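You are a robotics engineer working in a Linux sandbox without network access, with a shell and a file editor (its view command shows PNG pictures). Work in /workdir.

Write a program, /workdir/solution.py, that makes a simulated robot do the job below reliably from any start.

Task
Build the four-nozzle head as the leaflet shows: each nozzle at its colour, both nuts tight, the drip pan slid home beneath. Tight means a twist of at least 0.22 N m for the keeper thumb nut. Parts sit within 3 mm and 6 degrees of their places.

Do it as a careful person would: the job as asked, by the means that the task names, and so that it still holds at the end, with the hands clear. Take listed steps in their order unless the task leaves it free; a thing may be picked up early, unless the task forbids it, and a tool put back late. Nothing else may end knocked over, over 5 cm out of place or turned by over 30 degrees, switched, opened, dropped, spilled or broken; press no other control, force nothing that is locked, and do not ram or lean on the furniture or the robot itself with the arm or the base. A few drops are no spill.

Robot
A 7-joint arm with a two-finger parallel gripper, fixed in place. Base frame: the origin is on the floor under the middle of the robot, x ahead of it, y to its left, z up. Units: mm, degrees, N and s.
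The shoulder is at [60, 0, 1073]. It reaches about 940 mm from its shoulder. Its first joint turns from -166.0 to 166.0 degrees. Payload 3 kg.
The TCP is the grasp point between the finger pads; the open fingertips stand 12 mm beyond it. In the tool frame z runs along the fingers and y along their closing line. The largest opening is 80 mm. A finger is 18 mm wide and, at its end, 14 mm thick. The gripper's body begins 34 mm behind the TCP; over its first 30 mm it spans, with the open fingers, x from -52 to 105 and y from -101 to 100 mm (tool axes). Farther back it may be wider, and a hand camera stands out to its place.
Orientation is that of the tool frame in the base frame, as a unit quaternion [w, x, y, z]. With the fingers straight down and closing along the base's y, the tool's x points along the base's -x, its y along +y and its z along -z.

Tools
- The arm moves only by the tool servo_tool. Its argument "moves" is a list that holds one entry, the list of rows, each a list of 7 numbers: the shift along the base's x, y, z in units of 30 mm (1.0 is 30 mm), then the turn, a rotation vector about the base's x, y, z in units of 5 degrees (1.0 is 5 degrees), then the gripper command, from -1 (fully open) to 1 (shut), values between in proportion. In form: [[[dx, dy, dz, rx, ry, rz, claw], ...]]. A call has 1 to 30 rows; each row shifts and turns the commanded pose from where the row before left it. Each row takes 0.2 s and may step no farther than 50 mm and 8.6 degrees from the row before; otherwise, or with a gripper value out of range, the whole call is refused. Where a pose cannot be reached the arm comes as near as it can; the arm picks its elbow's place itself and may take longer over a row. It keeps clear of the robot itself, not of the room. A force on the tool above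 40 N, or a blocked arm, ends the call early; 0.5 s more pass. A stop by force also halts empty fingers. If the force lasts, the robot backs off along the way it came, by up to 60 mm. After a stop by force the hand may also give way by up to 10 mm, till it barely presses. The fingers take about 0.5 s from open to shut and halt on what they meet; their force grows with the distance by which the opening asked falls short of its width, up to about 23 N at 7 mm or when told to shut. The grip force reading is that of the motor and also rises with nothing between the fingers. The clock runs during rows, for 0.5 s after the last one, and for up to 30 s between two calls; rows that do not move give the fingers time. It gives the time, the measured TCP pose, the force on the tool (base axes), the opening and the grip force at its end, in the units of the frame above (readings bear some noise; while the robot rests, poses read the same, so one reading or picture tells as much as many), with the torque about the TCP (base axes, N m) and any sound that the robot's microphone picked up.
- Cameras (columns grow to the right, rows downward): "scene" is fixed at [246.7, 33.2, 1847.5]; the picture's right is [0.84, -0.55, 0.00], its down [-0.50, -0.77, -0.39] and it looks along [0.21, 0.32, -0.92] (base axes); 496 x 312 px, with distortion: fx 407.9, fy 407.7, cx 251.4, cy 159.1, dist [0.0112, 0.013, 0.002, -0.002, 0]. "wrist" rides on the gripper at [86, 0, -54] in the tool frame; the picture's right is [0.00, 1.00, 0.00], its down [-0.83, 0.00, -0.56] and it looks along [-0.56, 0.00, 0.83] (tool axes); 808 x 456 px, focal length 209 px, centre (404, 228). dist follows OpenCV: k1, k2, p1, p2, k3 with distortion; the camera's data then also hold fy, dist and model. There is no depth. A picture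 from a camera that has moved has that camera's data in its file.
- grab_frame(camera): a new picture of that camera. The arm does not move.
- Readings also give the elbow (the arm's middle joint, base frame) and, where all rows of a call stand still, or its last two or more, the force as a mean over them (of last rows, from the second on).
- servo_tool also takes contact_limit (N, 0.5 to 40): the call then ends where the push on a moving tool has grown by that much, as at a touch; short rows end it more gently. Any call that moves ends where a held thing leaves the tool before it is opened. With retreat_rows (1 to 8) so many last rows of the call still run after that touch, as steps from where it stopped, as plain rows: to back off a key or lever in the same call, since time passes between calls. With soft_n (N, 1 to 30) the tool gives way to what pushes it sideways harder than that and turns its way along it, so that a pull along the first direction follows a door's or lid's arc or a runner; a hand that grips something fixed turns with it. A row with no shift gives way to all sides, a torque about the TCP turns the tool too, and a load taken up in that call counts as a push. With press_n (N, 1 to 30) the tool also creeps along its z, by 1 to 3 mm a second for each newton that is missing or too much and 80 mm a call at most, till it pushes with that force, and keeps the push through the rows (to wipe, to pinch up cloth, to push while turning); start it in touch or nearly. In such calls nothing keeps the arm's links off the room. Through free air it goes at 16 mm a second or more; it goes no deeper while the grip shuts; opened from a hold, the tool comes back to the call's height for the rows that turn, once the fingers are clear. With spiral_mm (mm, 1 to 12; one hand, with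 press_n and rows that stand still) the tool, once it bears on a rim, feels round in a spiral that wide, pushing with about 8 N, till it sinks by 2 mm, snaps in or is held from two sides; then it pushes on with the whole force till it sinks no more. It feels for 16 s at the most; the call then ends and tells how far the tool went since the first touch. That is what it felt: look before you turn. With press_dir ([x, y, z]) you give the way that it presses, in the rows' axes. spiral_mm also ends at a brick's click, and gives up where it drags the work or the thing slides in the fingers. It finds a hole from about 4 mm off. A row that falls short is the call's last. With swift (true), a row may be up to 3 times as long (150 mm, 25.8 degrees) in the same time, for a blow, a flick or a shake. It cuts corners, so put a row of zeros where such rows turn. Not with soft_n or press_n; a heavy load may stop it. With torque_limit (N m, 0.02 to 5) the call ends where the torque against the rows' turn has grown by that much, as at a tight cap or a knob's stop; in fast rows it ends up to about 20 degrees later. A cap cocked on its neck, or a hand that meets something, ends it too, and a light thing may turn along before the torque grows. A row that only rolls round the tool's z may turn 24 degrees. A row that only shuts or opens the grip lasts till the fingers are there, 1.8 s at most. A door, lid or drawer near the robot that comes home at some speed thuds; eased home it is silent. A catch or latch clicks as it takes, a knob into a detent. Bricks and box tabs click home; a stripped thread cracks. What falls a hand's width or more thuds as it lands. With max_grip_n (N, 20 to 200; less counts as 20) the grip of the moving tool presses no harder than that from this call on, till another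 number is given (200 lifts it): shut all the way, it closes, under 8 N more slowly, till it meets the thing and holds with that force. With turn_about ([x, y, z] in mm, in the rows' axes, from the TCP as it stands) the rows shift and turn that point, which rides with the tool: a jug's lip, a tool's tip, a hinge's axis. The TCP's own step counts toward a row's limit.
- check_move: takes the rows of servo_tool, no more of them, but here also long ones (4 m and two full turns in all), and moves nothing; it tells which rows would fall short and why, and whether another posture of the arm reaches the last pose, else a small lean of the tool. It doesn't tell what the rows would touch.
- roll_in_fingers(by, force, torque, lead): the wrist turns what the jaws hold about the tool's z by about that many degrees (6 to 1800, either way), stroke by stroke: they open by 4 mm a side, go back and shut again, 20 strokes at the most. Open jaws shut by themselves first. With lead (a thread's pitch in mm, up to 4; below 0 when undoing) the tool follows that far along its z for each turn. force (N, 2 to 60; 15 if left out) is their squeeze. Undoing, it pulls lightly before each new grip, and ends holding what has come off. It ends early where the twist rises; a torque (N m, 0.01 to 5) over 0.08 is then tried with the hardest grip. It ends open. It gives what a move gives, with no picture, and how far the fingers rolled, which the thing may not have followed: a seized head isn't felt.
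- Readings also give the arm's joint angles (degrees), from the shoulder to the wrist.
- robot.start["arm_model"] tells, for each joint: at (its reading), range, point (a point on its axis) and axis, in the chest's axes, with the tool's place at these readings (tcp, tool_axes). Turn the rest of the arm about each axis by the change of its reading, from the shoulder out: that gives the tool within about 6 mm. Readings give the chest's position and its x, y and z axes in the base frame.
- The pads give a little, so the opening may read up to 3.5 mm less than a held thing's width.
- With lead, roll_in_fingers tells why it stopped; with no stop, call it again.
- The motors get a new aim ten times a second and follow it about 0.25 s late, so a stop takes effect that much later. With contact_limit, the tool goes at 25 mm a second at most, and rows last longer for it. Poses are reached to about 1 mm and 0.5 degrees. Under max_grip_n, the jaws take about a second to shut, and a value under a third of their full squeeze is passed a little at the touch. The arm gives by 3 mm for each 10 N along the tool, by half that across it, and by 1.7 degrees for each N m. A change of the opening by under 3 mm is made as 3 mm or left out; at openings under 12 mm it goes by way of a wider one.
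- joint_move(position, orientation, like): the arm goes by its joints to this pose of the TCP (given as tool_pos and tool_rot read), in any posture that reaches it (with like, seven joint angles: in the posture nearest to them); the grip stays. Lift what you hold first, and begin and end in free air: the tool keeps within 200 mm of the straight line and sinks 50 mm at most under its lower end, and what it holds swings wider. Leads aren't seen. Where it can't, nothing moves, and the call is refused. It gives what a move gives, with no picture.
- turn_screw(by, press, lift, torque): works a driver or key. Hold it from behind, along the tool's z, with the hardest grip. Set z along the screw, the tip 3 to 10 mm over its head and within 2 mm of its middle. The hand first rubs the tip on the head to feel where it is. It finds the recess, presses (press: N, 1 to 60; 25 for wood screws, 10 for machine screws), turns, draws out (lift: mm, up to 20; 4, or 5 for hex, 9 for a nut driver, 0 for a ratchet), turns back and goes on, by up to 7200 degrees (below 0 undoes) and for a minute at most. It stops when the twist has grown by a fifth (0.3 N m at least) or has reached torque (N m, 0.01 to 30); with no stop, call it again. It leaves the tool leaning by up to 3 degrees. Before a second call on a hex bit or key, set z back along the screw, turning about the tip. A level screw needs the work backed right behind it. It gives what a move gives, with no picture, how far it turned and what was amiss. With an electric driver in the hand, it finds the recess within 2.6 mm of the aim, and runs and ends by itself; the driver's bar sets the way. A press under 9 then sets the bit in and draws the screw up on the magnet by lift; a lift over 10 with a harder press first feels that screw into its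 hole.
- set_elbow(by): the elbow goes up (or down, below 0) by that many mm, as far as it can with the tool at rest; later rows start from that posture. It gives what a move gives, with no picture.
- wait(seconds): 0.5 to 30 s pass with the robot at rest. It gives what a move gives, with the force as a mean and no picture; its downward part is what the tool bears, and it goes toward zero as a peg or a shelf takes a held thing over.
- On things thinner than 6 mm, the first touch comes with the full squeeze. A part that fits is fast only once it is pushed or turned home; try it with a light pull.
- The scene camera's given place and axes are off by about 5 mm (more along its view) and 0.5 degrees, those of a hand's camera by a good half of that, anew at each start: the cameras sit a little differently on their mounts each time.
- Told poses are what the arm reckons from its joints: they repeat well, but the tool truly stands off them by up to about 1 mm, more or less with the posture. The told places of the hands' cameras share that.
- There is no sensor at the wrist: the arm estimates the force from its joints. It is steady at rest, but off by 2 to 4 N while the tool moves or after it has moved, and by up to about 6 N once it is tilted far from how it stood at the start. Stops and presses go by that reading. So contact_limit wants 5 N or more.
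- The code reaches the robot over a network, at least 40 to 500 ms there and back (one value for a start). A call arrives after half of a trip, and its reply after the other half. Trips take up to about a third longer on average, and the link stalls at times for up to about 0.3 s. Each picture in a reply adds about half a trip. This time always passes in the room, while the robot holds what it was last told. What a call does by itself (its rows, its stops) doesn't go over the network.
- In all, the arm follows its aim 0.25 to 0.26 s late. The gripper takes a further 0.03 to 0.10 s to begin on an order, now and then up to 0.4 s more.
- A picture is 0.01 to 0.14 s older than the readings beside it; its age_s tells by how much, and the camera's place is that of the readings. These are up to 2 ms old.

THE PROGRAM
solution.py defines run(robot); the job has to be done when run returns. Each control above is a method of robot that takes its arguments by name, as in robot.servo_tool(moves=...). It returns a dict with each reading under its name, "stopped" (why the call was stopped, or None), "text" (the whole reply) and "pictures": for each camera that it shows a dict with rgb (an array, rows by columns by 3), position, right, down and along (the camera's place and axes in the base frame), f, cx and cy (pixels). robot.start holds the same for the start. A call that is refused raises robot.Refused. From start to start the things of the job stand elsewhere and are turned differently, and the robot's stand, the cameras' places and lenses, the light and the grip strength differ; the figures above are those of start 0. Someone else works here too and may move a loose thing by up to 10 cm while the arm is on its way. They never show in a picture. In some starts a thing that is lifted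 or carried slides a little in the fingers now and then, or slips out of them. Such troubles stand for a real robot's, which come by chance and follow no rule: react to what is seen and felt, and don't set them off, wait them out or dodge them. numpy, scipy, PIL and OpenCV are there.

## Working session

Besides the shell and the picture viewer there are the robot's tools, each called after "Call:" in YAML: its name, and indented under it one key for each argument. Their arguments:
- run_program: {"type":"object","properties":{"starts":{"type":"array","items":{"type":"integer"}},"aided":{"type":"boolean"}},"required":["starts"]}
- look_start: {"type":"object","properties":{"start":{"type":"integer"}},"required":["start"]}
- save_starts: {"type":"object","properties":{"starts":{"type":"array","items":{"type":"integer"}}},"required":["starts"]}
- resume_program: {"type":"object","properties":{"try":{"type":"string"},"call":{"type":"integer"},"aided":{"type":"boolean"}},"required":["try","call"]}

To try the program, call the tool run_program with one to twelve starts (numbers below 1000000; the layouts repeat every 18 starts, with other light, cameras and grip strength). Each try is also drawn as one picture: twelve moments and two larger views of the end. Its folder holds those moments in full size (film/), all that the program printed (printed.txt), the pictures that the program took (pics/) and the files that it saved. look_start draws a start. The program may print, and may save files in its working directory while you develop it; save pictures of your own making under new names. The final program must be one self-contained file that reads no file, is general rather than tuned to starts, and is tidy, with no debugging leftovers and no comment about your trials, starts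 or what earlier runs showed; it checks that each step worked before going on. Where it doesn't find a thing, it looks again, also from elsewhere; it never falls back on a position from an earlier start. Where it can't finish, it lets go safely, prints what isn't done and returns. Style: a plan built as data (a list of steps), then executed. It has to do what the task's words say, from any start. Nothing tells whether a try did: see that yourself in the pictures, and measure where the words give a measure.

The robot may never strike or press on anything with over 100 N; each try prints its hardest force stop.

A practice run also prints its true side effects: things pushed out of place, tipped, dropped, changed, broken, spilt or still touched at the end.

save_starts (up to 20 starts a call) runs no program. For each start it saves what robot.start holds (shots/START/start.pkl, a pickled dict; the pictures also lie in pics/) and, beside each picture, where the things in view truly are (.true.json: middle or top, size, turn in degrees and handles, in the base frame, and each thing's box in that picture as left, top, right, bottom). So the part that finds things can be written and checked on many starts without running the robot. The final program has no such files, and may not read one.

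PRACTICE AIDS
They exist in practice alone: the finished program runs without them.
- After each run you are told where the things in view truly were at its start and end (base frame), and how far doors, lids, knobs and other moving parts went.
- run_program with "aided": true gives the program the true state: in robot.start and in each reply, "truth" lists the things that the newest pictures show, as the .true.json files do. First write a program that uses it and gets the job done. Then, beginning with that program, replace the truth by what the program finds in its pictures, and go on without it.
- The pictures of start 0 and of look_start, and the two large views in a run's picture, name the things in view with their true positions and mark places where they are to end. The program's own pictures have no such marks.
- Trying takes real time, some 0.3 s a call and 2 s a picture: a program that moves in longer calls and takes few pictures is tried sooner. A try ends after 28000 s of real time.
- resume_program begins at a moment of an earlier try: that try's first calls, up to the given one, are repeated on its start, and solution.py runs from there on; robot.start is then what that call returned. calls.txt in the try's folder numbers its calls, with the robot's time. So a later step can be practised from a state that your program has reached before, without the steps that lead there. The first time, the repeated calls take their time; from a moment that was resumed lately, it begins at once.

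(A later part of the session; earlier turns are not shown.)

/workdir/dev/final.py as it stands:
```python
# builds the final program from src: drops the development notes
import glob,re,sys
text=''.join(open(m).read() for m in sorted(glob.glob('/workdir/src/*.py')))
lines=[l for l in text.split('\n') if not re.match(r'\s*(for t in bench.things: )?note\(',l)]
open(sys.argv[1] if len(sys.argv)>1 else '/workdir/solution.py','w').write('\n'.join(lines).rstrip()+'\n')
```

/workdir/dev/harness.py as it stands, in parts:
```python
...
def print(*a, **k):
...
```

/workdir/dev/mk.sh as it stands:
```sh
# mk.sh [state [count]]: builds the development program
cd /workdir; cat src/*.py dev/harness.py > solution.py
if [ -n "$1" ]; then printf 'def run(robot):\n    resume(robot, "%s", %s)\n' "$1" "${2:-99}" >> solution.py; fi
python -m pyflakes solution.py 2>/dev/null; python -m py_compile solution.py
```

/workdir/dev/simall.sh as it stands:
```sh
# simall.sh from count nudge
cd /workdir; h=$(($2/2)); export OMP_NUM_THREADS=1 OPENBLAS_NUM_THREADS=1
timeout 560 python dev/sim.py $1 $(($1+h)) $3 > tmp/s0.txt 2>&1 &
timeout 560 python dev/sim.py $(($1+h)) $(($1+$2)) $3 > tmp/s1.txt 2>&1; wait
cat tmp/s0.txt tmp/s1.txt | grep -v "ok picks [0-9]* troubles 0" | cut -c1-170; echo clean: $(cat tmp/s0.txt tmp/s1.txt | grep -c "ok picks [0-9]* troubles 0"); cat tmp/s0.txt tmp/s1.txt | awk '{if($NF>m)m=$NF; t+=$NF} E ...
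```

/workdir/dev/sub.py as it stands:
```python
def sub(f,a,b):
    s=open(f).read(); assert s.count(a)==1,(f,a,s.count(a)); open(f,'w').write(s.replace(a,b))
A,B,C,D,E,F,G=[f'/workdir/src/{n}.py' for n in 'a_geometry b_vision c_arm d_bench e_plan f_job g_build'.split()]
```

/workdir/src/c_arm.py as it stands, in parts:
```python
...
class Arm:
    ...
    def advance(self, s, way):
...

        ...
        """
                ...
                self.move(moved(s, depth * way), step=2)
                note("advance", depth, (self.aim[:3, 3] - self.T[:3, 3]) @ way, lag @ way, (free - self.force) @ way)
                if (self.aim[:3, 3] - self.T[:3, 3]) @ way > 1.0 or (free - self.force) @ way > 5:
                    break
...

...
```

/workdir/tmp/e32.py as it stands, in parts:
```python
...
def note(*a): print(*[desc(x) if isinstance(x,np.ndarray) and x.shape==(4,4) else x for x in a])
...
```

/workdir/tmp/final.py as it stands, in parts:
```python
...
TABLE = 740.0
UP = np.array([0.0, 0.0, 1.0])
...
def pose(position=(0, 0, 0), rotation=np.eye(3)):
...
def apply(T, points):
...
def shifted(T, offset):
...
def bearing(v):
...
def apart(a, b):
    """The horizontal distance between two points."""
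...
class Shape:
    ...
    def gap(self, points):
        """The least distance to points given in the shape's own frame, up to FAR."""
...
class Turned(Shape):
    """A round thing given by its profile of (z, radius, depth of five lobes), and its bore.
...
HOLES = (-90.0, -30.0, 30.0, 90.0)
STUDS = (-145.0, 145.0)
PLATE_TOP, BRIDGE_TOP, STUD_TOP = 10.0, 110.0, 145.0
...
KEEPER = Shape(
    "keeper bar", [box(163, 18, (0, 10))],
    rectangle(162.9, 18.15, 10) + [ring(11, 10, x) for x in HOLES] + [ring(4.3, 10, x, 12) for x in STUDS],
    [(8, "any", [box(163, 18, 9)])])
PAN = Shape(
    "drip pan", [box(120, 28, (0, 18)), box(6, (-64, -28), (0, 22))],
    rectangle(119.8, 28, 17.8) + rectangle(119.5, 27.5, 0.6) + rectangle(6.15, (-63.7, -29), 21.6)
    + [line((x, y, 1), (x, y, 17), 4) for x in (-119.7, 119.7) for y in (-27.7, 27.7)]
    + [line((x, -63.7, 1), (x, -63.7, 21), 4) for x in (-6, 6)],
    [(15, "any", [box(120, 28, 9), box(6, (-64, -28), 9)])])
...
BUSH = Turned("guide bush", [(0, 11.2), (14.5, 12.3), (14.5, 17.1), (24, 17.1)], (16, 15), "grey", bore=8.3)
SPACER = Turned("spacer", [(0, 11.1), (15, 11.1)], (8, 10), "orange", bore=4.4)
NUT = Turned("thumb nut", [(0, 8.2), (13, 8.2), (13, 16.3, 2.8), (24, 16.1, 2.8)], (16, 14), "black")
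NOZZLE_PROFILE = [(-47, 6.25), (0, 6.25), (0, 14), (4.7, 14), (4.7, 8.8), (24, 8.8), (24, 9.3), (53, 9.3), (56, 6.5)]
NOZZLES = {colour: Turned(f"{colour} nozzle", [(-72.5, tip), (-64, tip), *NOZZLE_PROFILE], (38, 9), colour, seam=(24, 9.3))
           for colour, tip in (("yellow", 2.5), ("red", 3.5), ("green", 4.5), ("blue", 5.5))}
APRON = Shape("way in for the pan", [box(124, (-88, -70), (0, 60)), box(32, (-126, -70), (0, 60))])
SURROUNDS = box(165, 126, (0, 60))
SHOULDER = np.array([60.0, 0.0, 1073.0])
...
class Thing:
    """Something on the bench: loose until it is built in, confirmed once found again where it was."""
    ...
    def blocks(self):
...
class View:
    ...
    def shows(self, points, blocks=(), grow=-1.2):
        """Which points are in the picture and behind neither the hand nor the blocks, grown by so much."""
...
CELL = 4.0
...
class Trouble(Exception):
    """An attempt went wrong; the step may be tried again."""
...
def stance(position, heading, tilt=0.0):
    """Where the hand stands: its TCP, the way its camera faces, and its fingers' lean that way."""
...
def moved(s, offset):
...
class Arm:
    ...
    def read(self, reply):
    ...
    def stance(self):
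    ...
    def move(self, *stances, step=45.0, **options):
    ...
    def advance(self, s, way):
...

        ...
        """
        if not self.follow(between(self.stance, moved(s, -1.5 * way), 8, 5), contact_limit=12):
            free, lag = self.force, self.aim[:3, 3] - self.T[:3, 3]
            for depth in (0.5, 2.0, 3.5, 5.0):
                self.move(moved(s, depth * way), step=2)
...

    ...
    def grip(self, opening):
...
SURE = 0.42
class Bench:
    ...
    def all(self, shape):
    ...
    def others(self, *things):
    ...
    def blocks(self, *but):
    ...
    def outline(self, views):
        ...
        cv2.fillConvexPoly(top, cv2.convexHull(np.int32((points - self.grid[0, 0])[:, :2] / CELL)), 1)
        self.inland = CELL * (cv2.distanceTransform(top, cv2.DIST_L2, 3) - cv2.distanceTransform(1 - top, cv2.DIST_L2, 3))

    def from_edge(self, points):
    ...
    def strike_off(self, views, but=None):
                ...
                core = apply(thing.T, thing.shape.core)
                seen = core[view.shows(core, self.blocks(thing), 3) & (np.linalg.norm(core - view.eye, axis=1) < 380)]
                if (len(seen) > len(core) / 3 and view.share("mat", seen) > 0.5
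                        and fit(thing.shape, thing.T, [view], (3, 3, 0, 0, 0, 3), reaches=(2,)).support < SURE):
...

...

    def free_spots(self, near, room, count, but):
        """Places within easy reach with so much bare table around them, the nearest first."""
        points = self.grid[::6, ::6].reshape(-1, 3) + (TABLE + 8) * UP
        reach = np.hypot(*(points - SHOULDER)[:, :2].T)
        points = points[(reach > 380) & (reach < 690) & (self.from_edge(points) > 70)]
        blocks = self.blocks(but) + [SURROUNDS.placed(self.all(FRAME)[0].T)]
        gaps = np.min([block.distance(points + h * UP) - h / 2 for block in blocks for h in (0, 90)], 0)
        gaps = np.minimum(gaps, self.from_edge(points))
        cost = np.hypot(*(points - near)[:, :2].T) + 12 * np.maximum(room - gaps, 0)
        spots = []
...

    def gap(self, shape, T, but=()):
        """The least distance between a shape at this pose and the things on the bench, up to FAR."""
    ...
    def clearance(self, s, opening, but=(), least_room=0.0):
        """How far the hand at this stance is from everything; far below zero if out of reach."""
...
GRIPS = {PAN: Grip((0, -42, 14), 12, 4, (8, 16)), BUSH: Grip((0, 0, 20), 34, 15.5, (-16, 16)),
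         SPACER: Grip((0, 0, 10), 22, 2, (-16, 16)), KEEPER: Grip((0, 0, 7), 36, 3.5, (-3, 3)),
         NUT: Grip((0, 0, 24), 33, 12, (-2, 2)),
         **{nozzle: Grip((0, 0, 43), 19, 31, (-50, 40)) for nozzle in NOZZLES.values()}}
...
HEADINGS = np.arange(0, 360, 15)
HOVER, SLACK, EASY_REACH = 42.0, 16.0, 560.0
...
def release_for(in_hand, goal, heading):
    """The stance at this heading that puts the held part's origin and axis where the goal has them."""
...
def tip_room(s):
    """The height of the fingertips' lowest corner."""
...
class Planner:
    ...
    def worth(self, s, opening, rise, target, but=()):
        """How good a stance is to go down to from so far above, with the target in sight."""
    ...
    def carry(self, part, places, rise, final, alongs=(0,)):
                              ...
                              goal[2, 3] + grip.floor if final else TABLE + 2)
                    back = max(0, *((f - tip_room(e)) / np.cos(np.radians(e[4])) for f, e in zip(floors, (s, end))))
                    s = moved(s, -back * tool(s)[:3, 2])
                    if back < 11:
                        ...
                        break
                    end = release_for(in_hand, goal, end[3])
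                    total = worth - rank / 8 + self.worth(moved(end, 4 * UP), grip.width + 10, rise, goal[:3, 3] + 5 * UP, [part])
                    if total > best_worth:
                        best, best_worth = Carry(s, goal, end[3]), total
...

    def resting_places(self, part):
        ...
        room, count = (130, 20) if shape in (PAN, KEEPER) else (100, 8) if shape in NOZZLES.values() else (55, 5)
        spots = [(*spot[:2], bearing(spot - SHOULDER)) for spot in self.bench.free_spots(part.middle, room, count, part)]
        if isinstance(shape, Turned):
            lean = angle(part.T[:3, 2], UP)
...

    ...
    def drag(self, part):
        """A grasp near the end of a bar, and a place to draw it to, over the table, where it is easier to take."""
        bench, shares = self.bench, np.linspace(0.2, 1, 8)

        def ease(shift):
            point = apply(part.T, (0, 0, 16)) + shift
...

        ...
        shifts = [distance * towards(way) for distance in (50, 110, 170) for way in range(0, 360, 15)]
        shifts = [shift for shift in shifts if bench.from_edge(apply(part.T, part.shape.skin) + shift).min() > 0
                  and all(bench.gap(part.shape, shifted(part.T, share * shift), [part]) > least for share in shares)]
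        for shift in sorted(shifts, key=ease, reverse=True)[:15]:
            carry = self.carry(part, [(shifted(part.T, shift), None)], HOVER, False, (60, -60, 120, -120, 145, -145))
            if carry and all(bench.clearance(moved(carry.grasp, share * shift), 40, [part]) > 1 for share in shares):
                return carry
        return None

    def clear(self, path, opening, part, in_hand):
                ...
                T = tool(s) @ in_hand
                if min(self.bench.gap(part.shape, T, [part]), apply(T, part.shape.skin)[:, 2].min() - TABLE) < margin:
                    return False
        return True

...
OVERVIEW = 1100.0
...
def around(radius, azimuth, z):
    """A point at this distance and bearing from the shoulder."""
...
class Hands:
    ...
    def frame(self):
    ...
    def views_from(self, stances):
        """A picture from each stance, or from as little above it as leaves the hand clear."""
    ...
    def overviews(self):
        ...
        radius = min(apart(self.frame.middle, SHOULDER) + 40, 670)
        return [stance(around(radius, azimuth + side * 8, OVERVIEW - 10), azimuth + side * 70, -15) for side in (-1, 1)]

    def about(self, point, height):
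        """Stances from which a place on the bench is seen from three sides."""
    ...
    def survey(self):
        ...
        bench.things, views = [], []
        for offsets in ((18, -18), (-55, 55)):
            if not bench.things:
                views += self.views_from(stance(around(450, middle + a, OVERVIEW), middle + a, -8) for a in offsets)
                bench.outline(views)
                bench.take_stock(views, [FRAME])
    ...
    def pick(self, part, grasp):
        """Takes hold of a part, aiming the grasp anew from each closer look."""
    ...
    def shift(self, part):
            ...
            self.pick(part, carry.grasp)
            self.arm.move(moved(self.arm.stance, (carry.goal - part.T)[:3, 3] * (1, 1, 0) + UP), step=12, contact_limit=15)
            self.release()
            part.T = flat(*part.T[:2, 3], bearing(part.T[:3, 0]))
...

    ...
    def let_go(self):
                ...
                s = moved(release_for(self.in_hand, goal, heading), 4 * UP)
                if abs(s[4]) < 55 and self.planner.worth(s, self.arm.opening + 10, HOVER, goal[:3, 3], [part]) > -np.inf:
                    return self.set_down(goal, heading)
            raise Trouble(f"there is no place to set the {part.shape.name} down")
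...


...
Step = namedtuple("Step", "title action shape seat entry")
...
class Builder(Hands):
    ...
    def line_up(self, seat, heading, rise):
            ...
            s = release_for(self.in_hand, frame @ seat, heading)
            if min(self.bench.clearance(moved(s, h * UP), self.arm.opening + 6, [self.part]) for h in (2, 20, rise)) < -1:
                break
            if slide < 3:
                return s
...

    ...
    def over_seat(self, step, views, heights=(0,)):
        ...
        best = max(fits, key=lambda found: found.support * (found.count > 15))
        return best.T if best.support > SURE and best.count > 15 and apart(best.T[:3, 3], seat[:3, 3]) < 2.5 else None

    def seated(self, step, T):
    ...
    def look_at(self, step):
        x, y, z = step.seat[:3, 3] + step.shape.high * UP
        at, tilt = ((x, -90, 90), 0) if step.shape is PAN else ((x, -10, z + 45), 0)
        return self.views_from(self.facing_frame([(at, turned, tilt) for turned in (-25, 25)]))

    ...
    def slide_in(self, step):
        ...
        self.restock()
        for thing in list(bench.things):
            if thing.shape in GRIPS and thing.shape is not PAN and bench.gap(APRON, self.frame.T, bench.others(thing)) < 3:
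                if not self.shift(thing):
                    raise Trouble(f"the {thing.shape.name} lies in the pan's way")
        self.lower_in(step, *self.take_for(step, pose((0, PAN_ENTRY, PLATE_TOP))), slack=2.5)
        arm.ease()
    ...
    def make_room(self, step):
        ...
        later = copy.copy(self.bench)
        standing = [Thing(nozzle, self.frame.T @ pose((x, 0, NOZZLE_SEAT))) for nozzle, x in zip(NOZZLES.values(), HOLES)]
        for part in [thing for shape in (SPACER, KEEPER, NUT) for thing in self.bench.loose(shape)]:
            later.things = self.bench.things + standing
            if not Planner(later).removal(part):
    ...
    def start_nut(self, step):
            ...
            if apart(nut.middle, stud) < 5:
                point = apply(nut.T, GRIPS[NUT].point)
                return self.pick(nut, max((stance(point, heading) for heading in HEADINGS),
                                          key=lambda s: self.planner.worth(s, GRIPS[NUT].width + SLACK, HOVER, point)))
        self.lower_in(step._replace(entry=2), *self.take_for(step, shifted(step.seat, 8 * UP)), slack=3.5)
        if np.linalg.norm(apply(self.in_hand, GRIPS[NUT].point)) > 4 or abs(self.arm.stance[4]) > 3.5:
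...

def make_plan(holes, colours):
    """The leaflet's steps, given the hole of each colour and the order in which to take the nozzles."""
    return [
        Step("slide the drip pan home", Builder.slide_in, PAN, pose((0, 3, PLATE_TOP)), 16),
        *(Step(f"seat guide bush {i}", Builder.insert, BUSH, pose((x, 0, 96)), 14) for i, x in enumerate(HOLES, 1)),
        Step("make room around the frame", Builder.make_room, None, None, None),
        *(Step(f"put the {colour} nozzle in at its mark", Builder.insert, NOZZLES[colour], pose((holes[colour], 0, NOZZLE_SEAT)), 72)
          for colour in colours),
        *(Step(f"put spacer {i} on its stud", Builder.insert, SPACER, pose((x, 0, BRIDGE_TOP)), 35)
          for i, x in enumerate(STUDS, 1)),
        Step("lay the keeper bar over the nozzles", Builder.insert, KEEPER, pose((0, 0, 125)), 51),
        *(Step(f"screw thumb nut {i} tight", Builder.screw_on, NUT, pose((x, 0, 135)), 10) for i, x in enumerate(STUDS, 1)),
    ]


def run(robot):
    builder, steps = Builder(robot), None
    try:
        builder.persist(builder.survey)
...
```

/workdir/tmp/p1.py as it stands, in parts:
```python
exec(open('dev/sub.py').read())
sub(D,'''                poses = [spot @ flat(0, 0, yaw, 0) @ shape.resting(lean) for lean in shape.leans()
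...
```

```bash
cd /workdir; cat > tmp/p2.py <<'EOF'
exec(open('dev/sub.py').read())
sub(A,'''NOZZLE_PROFILE = [(-47, 6.25), (0, 6.25), (0, 14), (4.7, 14), (4.7, 8.8), (24, 8.8), (24, 9.3), (53, 9.3), (56, 6.5)]
NOZZLES = {colour: Turned(f"{colour} nozzle", [(-72.5, tip), (-64, tip), *NOZZLE_PROFILE], (38, 9), colour, seam=(24, 9.3))
''','''NOZZLE_BODY = [(-47, 6.25), (0, 6.25), (0, 14), (4.7, 14), (4.7, 8.8), (24, 8.8), (24, 9.3), (53, 9.3), (56, 6.5)]
NOZZLES = {colour: Turned(f"{colour} nozzle", [(-72.5, tip), (-64, tip), *NOZZLE_BODY], (38, 9), colour,
                          seam=(24, 9.3))
''')
sub(C,'''            free, lag = self.force, self.aim[:3, 3] - self.T[:3, 3]
''','''            free = self.force
''')
sub(C,'''                note("advance", depth, (self.aim[:3, 3] - self.T[:3, 3]) @ way, lag @ way, (free - self.force) @ way)
''','''                note("advance", depth, (self.aim[:3, 3] - self.T[:3, 3]) @ way, (free - self.force) @ way)
''')
sub(D,'''        self.inland = CELL * (cv2.distanceTransform(top, cv2.DIST_L2, 3) - cv2.distanceTransform(1 - top, cv2.DIST_L2, 3))
''','''        inside, outside = (cv2.distanceTransform(mask, cv2.DIST_L2, 3) for mask in (top, 1 - top))
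        self.inland = CELL * (inside - outside)
''')
sub(D,'''                seen = core[view.shows(core, self.blocks(thing), 3) & (np.linalg.norm(core - view.eye, axis=1) < 380)]
''','''                near = np.linalg.norm(core - view.eye, axis=1) < 380
                seen = core[near & view.shows(core, self.blocks(thing), 3)]
''')
sub(E,'''                    back = max(0, *((f - tip_room(e)) / np.cos(np.radians(e[4])) for f, e in zip(floors, (s, end))))
''','''                    back = max(0, *((floor - tip_room(at)) / np.cos(np.radians(at[4]))
                                    for floor, at in zip(floors, (s, end))))
''')
sub(E,'''                    end = release_for(in_hand, goal, end[3])
                    total = worth - rank / 8 + self.worth(moved(end, 4 * UP), grip.width + 10, rise, goal[:3, 3] + 5 * UP, [part])
''','''                    end = moved(release_for(in_hand, goal, end[3]), 4 * UP)
                    total = worth - rank / 8 + self.worth(end, grip.width + 10, rise, goal[:3, 3] + 5 * UP, [part])
''')
sub(E,'''        spots = [(*spot[:2], bearing(spot - SHOULDER)) for spot in self.bench.free_spots(part.middle, room, count, part)]
''','''        spots = [(*spot[:2], bearing(spot - SHOULDER)) for spot in self.bench.free_spots(part, room, count)]
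''')
sub(D,'''    def free_spots(self, near, room, count, but):
        """Places within easy reach with so much bare table around them, the nearest first."""
''','''    def free_spots(self, part, room, count):
        """Places within easy reach with so much bare table around them, the nearest to the part first."""
''')
sub(D,'self.blocks(but) + [SURROUNDS','self.blocks(part) + [SURROUNDS')
sub(D,'np.hypot(*(points - near)[:, :2].T)','np.hypot(*(points - part.middle)[:, :2].T)')
sub(E,'''        bench, shares = self.bench, np.linspace(0.2, 1, 8)
''','''        bench, shares = self.bench, np.linspace(0.2, 1, 8)
        alongs = (60, -60, 120, -120, 145, -145)
''')
sub(E,'''        shifts = [shift for shift in shifts if bench.from_edge(apply(part.T, part.shape.skin) + shift).min() > 0
                  and all(bench.gap(part.shape, shifted(part.T, share * shift), [part]) > least for share in shares)]
        for shift in sorted(shifts, key=ease, reverse=True)[:15]:
            carry = self.carry(part, [(shifted(part.T, shift), None)], HOVER, False, (60, -60, 120, -120, 145, -145))
            if carry and all(bench.clearance(moved(carry.grasp, share * shift), 40, [part]) > 1 for share in shares):
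''','''        shifts = [shift for shift in shifts if bench.from_edge(apply(part.T, part.shape.skin) + shift).min() > 0
                  and all(bench.gap(part.shape, shifted(part.T, k * shift), [part]) > least for k in shares)]
        for shift in sorted(shifts, key=ease, reverse=True)[:15]:
            carry = self.carry(part, [(shifted(part.T, shift), None)], HOVER, False, alongs)
            if carry and all(bench.clearance(moved(carry.grasp, k * shift), 40, [part]) > 1 for k in shares):
''')
sub(E,'''                if min(self.bench.gap(part.shape, T, [part]), apply(T, part.shape.skin)[:, 2].min() - TABLE) < margin:
''','''                height = apply(T, part.shape.skin)[:, 2].min() - TABLE
                if min(self.bench.gap(part.shape, T, [part]), height) < margin:
''')
sub(F,'''        return [stance(around(radius, azimuth + side * 8, OVERVIEW - 10), azimuth + side * 70, -15) for side in (-1, 1)]
''','''        return [stance(around(radius, azimuth + side * 8, OVERVIEW - 10), azimuth + side * 70, -15)
                for side in (-1, 1)]
''')
sub(F,'''        for offsets in ((18, -18), (-55, 55)):
            if not bench.things:
                views += self.views_from(stance(around(450, middle + a, OVERVIEW), middle + a, -8) for a in offsets)
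''','''        for azimuths in ((middle + 18, middle - 18), (middle - 55, middle + 55)):
            if not bench.things:
                views += self.views_from(stance(around(450, a, OVERVIEW), a, -8) for a in azimuths)
''')
sub(F,'''            self.arm.move(moved(self.arm.stance, (carry.goal - part.T)[:3, 3] * (1, 1, 0) + UP), step=12, contact_limit=15)
''','''            pull = (carry.goal - part.T)[:3, 3] * (1, 1, 0)
            self.arm.move(moved(self.arm.stance, pull + UP), step=12, contact_limit=15)
''')
sub(F,'''                if abs(s[4]) < 55 and self.planner.worth(s, self.arm.opening + 10, HOVER, goal[:3, 3], [part]) > -np.inf:
''','''                worth = self.planner.worth(s, self.arm.opening + 10, HOVER, goal[:3, 3], [part])
                if abs(s[4]) < 55 and worth > -np.inf:
''')
sub(G,'''            if min(self.bench.clearance(moved(s, h * UP), self.arm.opening + 6, [self.part]) for h in (2, 20, rise)) < -1:
                break
''','''            if any(self.bench.clearance(moved(s, h * UP), self.arm.opening + 6, [self.part]) < -1
                   for h in (2, 20, rise)):
                break
''')
sub(G,'''        return best.T if best.support > SURE and best.count > 15 and apart(best.T[:3, 3], seat[:3, 3]) < 2.5 else None
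''','''        seen = best.support > SURE and best.count > 15
        return best.T if seen and apart(best.T[:3, 3], seat[:3, 3]) < 2.5 else None
''')
sub(G,'''        for thing in list(bench.things):
            if thing.shape in GRIPS and thing.shape is not PAN and bench.gap(APRON, self.frame.T, bench.others(thing)) < 3:
                if not self.shift(thing):
                    raise Trouble(f"the {thing.shape.name} lies in the pan's way")
''','''        for part in [thing for thing in bench.things if thing.shape in GRIPS and thing.shape is not PAN]:
            if bench.gap(APRON, self.frame.T, bench.others(part)) < 3 and not self.shift(part):
                raise Trouble(f"the {part.shape.name} lies in the pan's way")
''')
sub(G,'''        standing = [Thing(nozzle, self.frame.T @ pose((x, 0, NOZZLE_SEAT))) for nozzle, x in zip(NOZZLES.values(), HOLES)]
''','''        standing = [Thing(nozzle, self.frame.T @ pose((x, 0, NOZZLE_SEAT)))
                    for nozzle, x in zip(NOZZLES.values(), HOLES)]
''')
sub(G,'''                point = apply(nut.T, GRIPS[NUT].point)
                return self.pick(nut, max((stance(point, heading) for heading in HEADINGS),
                                          key=lambda s: self.planner.worth(s, GRIPS[NUT].width + SLACK, HOVER, point)))
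''','''                point, opening = apply(nut.T, GRIPS[NUT].point), GRIPS[NUT].width + SLACK
                return self.pick(nut, max((stance(point, heading) for heading in HEADINGS),
                                          key=lambda s: self.planner.worth(s, opening, HOVER, point)))
''')
s=open(G).read()
i=s.index('def make_plan'); j=s.index('def run(')
s=s[:i]+'''def make_plan(holes, colours):
    """The leaflet's steps, given the hole of each colour and the order in which to take the nozzles."""
    return [
        Step("slide the drip pan home", Builder.slide_in, PAN, pose((0, 3, PLATE_TOP)), 16),
        *(Step(f"seat guide bush {i}", Builder.insert, BUSH, pose((x, 0, 96)), 14)
          for i, x in enumerate(HOLES, 1)),
        Step("make room around the frame", Builder.make_room, None, None, None),
        *(Step(f"put the {colour} nozzle in at its mark", Builder.insert, NOZZLES[colour],
               pose((holes[colour], 0, NOZZLE_SEAT)), 72) for colour in colours),
        *(Step(f"put spacer {i} on its stud", Builder.insert, SPACER, pose((x, 0, BRIDGE_TOP)), 35)
          for i, x in enumerate(STUDS, 1)),
        Step("lay the keeper bar over the nozzles", Builder.insert, KEEPER, pose((0, 0, 125)), 51),
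        *(Step(f"screw thumb nut {i} tight", Builder.screw_on, NUT, pose((x, 0, 135)), 10)
          for i, x in enumerate(STUDS, 1)),
    ]


'''+s[j:]
open(G,'w').write(s)
EOF
python tmp/p2.py; cat > dev/lint.py <<'EOF'
import ast,sys,re,builtins
src=open(sys.argv[1]).read(); tree=ast.parse(src)
words=re.findall(r'[A-Za-z_]\w*',re.sub(r'""".*?"""','',src,flags=re.S))
defs=set()
for n in ast.walk(tree):
    if isinstance(n,(ast.FunctionDef,ast.ClassDef)): defs.add(n.name)
    if isinstance(n,ast.Name) and isinstance(n.ctx,ast.Store): defs.add(n.id)
    if isinstance(n,ast.Attribute) and isinstance(n.ctx,ast.Store): defs.add(n.attr)
    if isinstance(n,ast.alias): defs.add(n.asname or n.name)
print('used once:',[d for d in defs if words.count(d)==1])
top={n.name for n in tree.body if isinstance(n,(ast.FunctionDef,ast.ClassDef))}|{x.id for n in tree.body if isinstance(n,ast.Assign) for x in ast.walk(n) if isinstance(x,ast.Name) and isinstance(x.ctx,ast.Store)}|{a.asname or a.name for n in tree.body if isinstance(n,(ast.Import,ast.ImportFrom)) for a in n.names}|set(dir(builtins))
def check(f,outer):
    st={x.id for x in ast.walk(f) if isinstance(x,ast.Name) and isinstance(x.ctx,ast.Store)}|{x.name for x in ast.walk(f) if isinstance(x,(ast.FunctionDef,ast.ExceptHandler))}
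    args={a.arg for x in ast.walk(f) if isinstance(x,ast.arguments) for a in x.args+x.kwonlyargs+[y for y in (x.vararg,x.kwarg) if y]}
    ld={x.id for x in ast.walk(f) if isinstance(x,ast.Name) and isinstance(x.ctx,ast.Load)}
    for u in (st|args)-ld-{'_',f.name,'self',None}: print('unused',f.name,u)
    for u in ld-st-args-top: print('undefined',f.name,u)
for n in tree.body:
    for f in ([n] if isinstance(n,ast.FunctionDef) else [m for m in n.body if isinstance(m,ast.FunctionDef)] if isinstance(n,ast.ClassDef) else []): check(f,top)
for i,l in enumerate(src.split('\n'),1):
    if len(l)>115 or l!=l.rstrip(): print('line',i,len(l))
EOF
python dev/final.py tmp/final.py; python dev/lint.py tmp/final.py; sh dev/simall.sh -16 16 0
```

```text
used once: ['run']
unused search score
unused look_at y
unused make_room step
clean: 16
cpu max 21 mean 15.75
```

```bash
cd /workdir; python - <<'EOF'
exec(open('dev/sub.py').read())
sub(G,"        x, y, z = step.seat[:3, 3] + step.shape.high * UP\n","        x, _, z = step.seat[:3, 3] + step.shape.high * UP\n")
EOF
sh dev/mk.sh; python dev/final.py tmp/final.py; python dev/lint.py tmp/final.py; du -sh runs; df -h /workdir | tail -1
```

```text
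used once: ['run']
unused search score
unused make_room step
5.1G	runs
/dev/vda        252G  6.5G   75G   8% /
```

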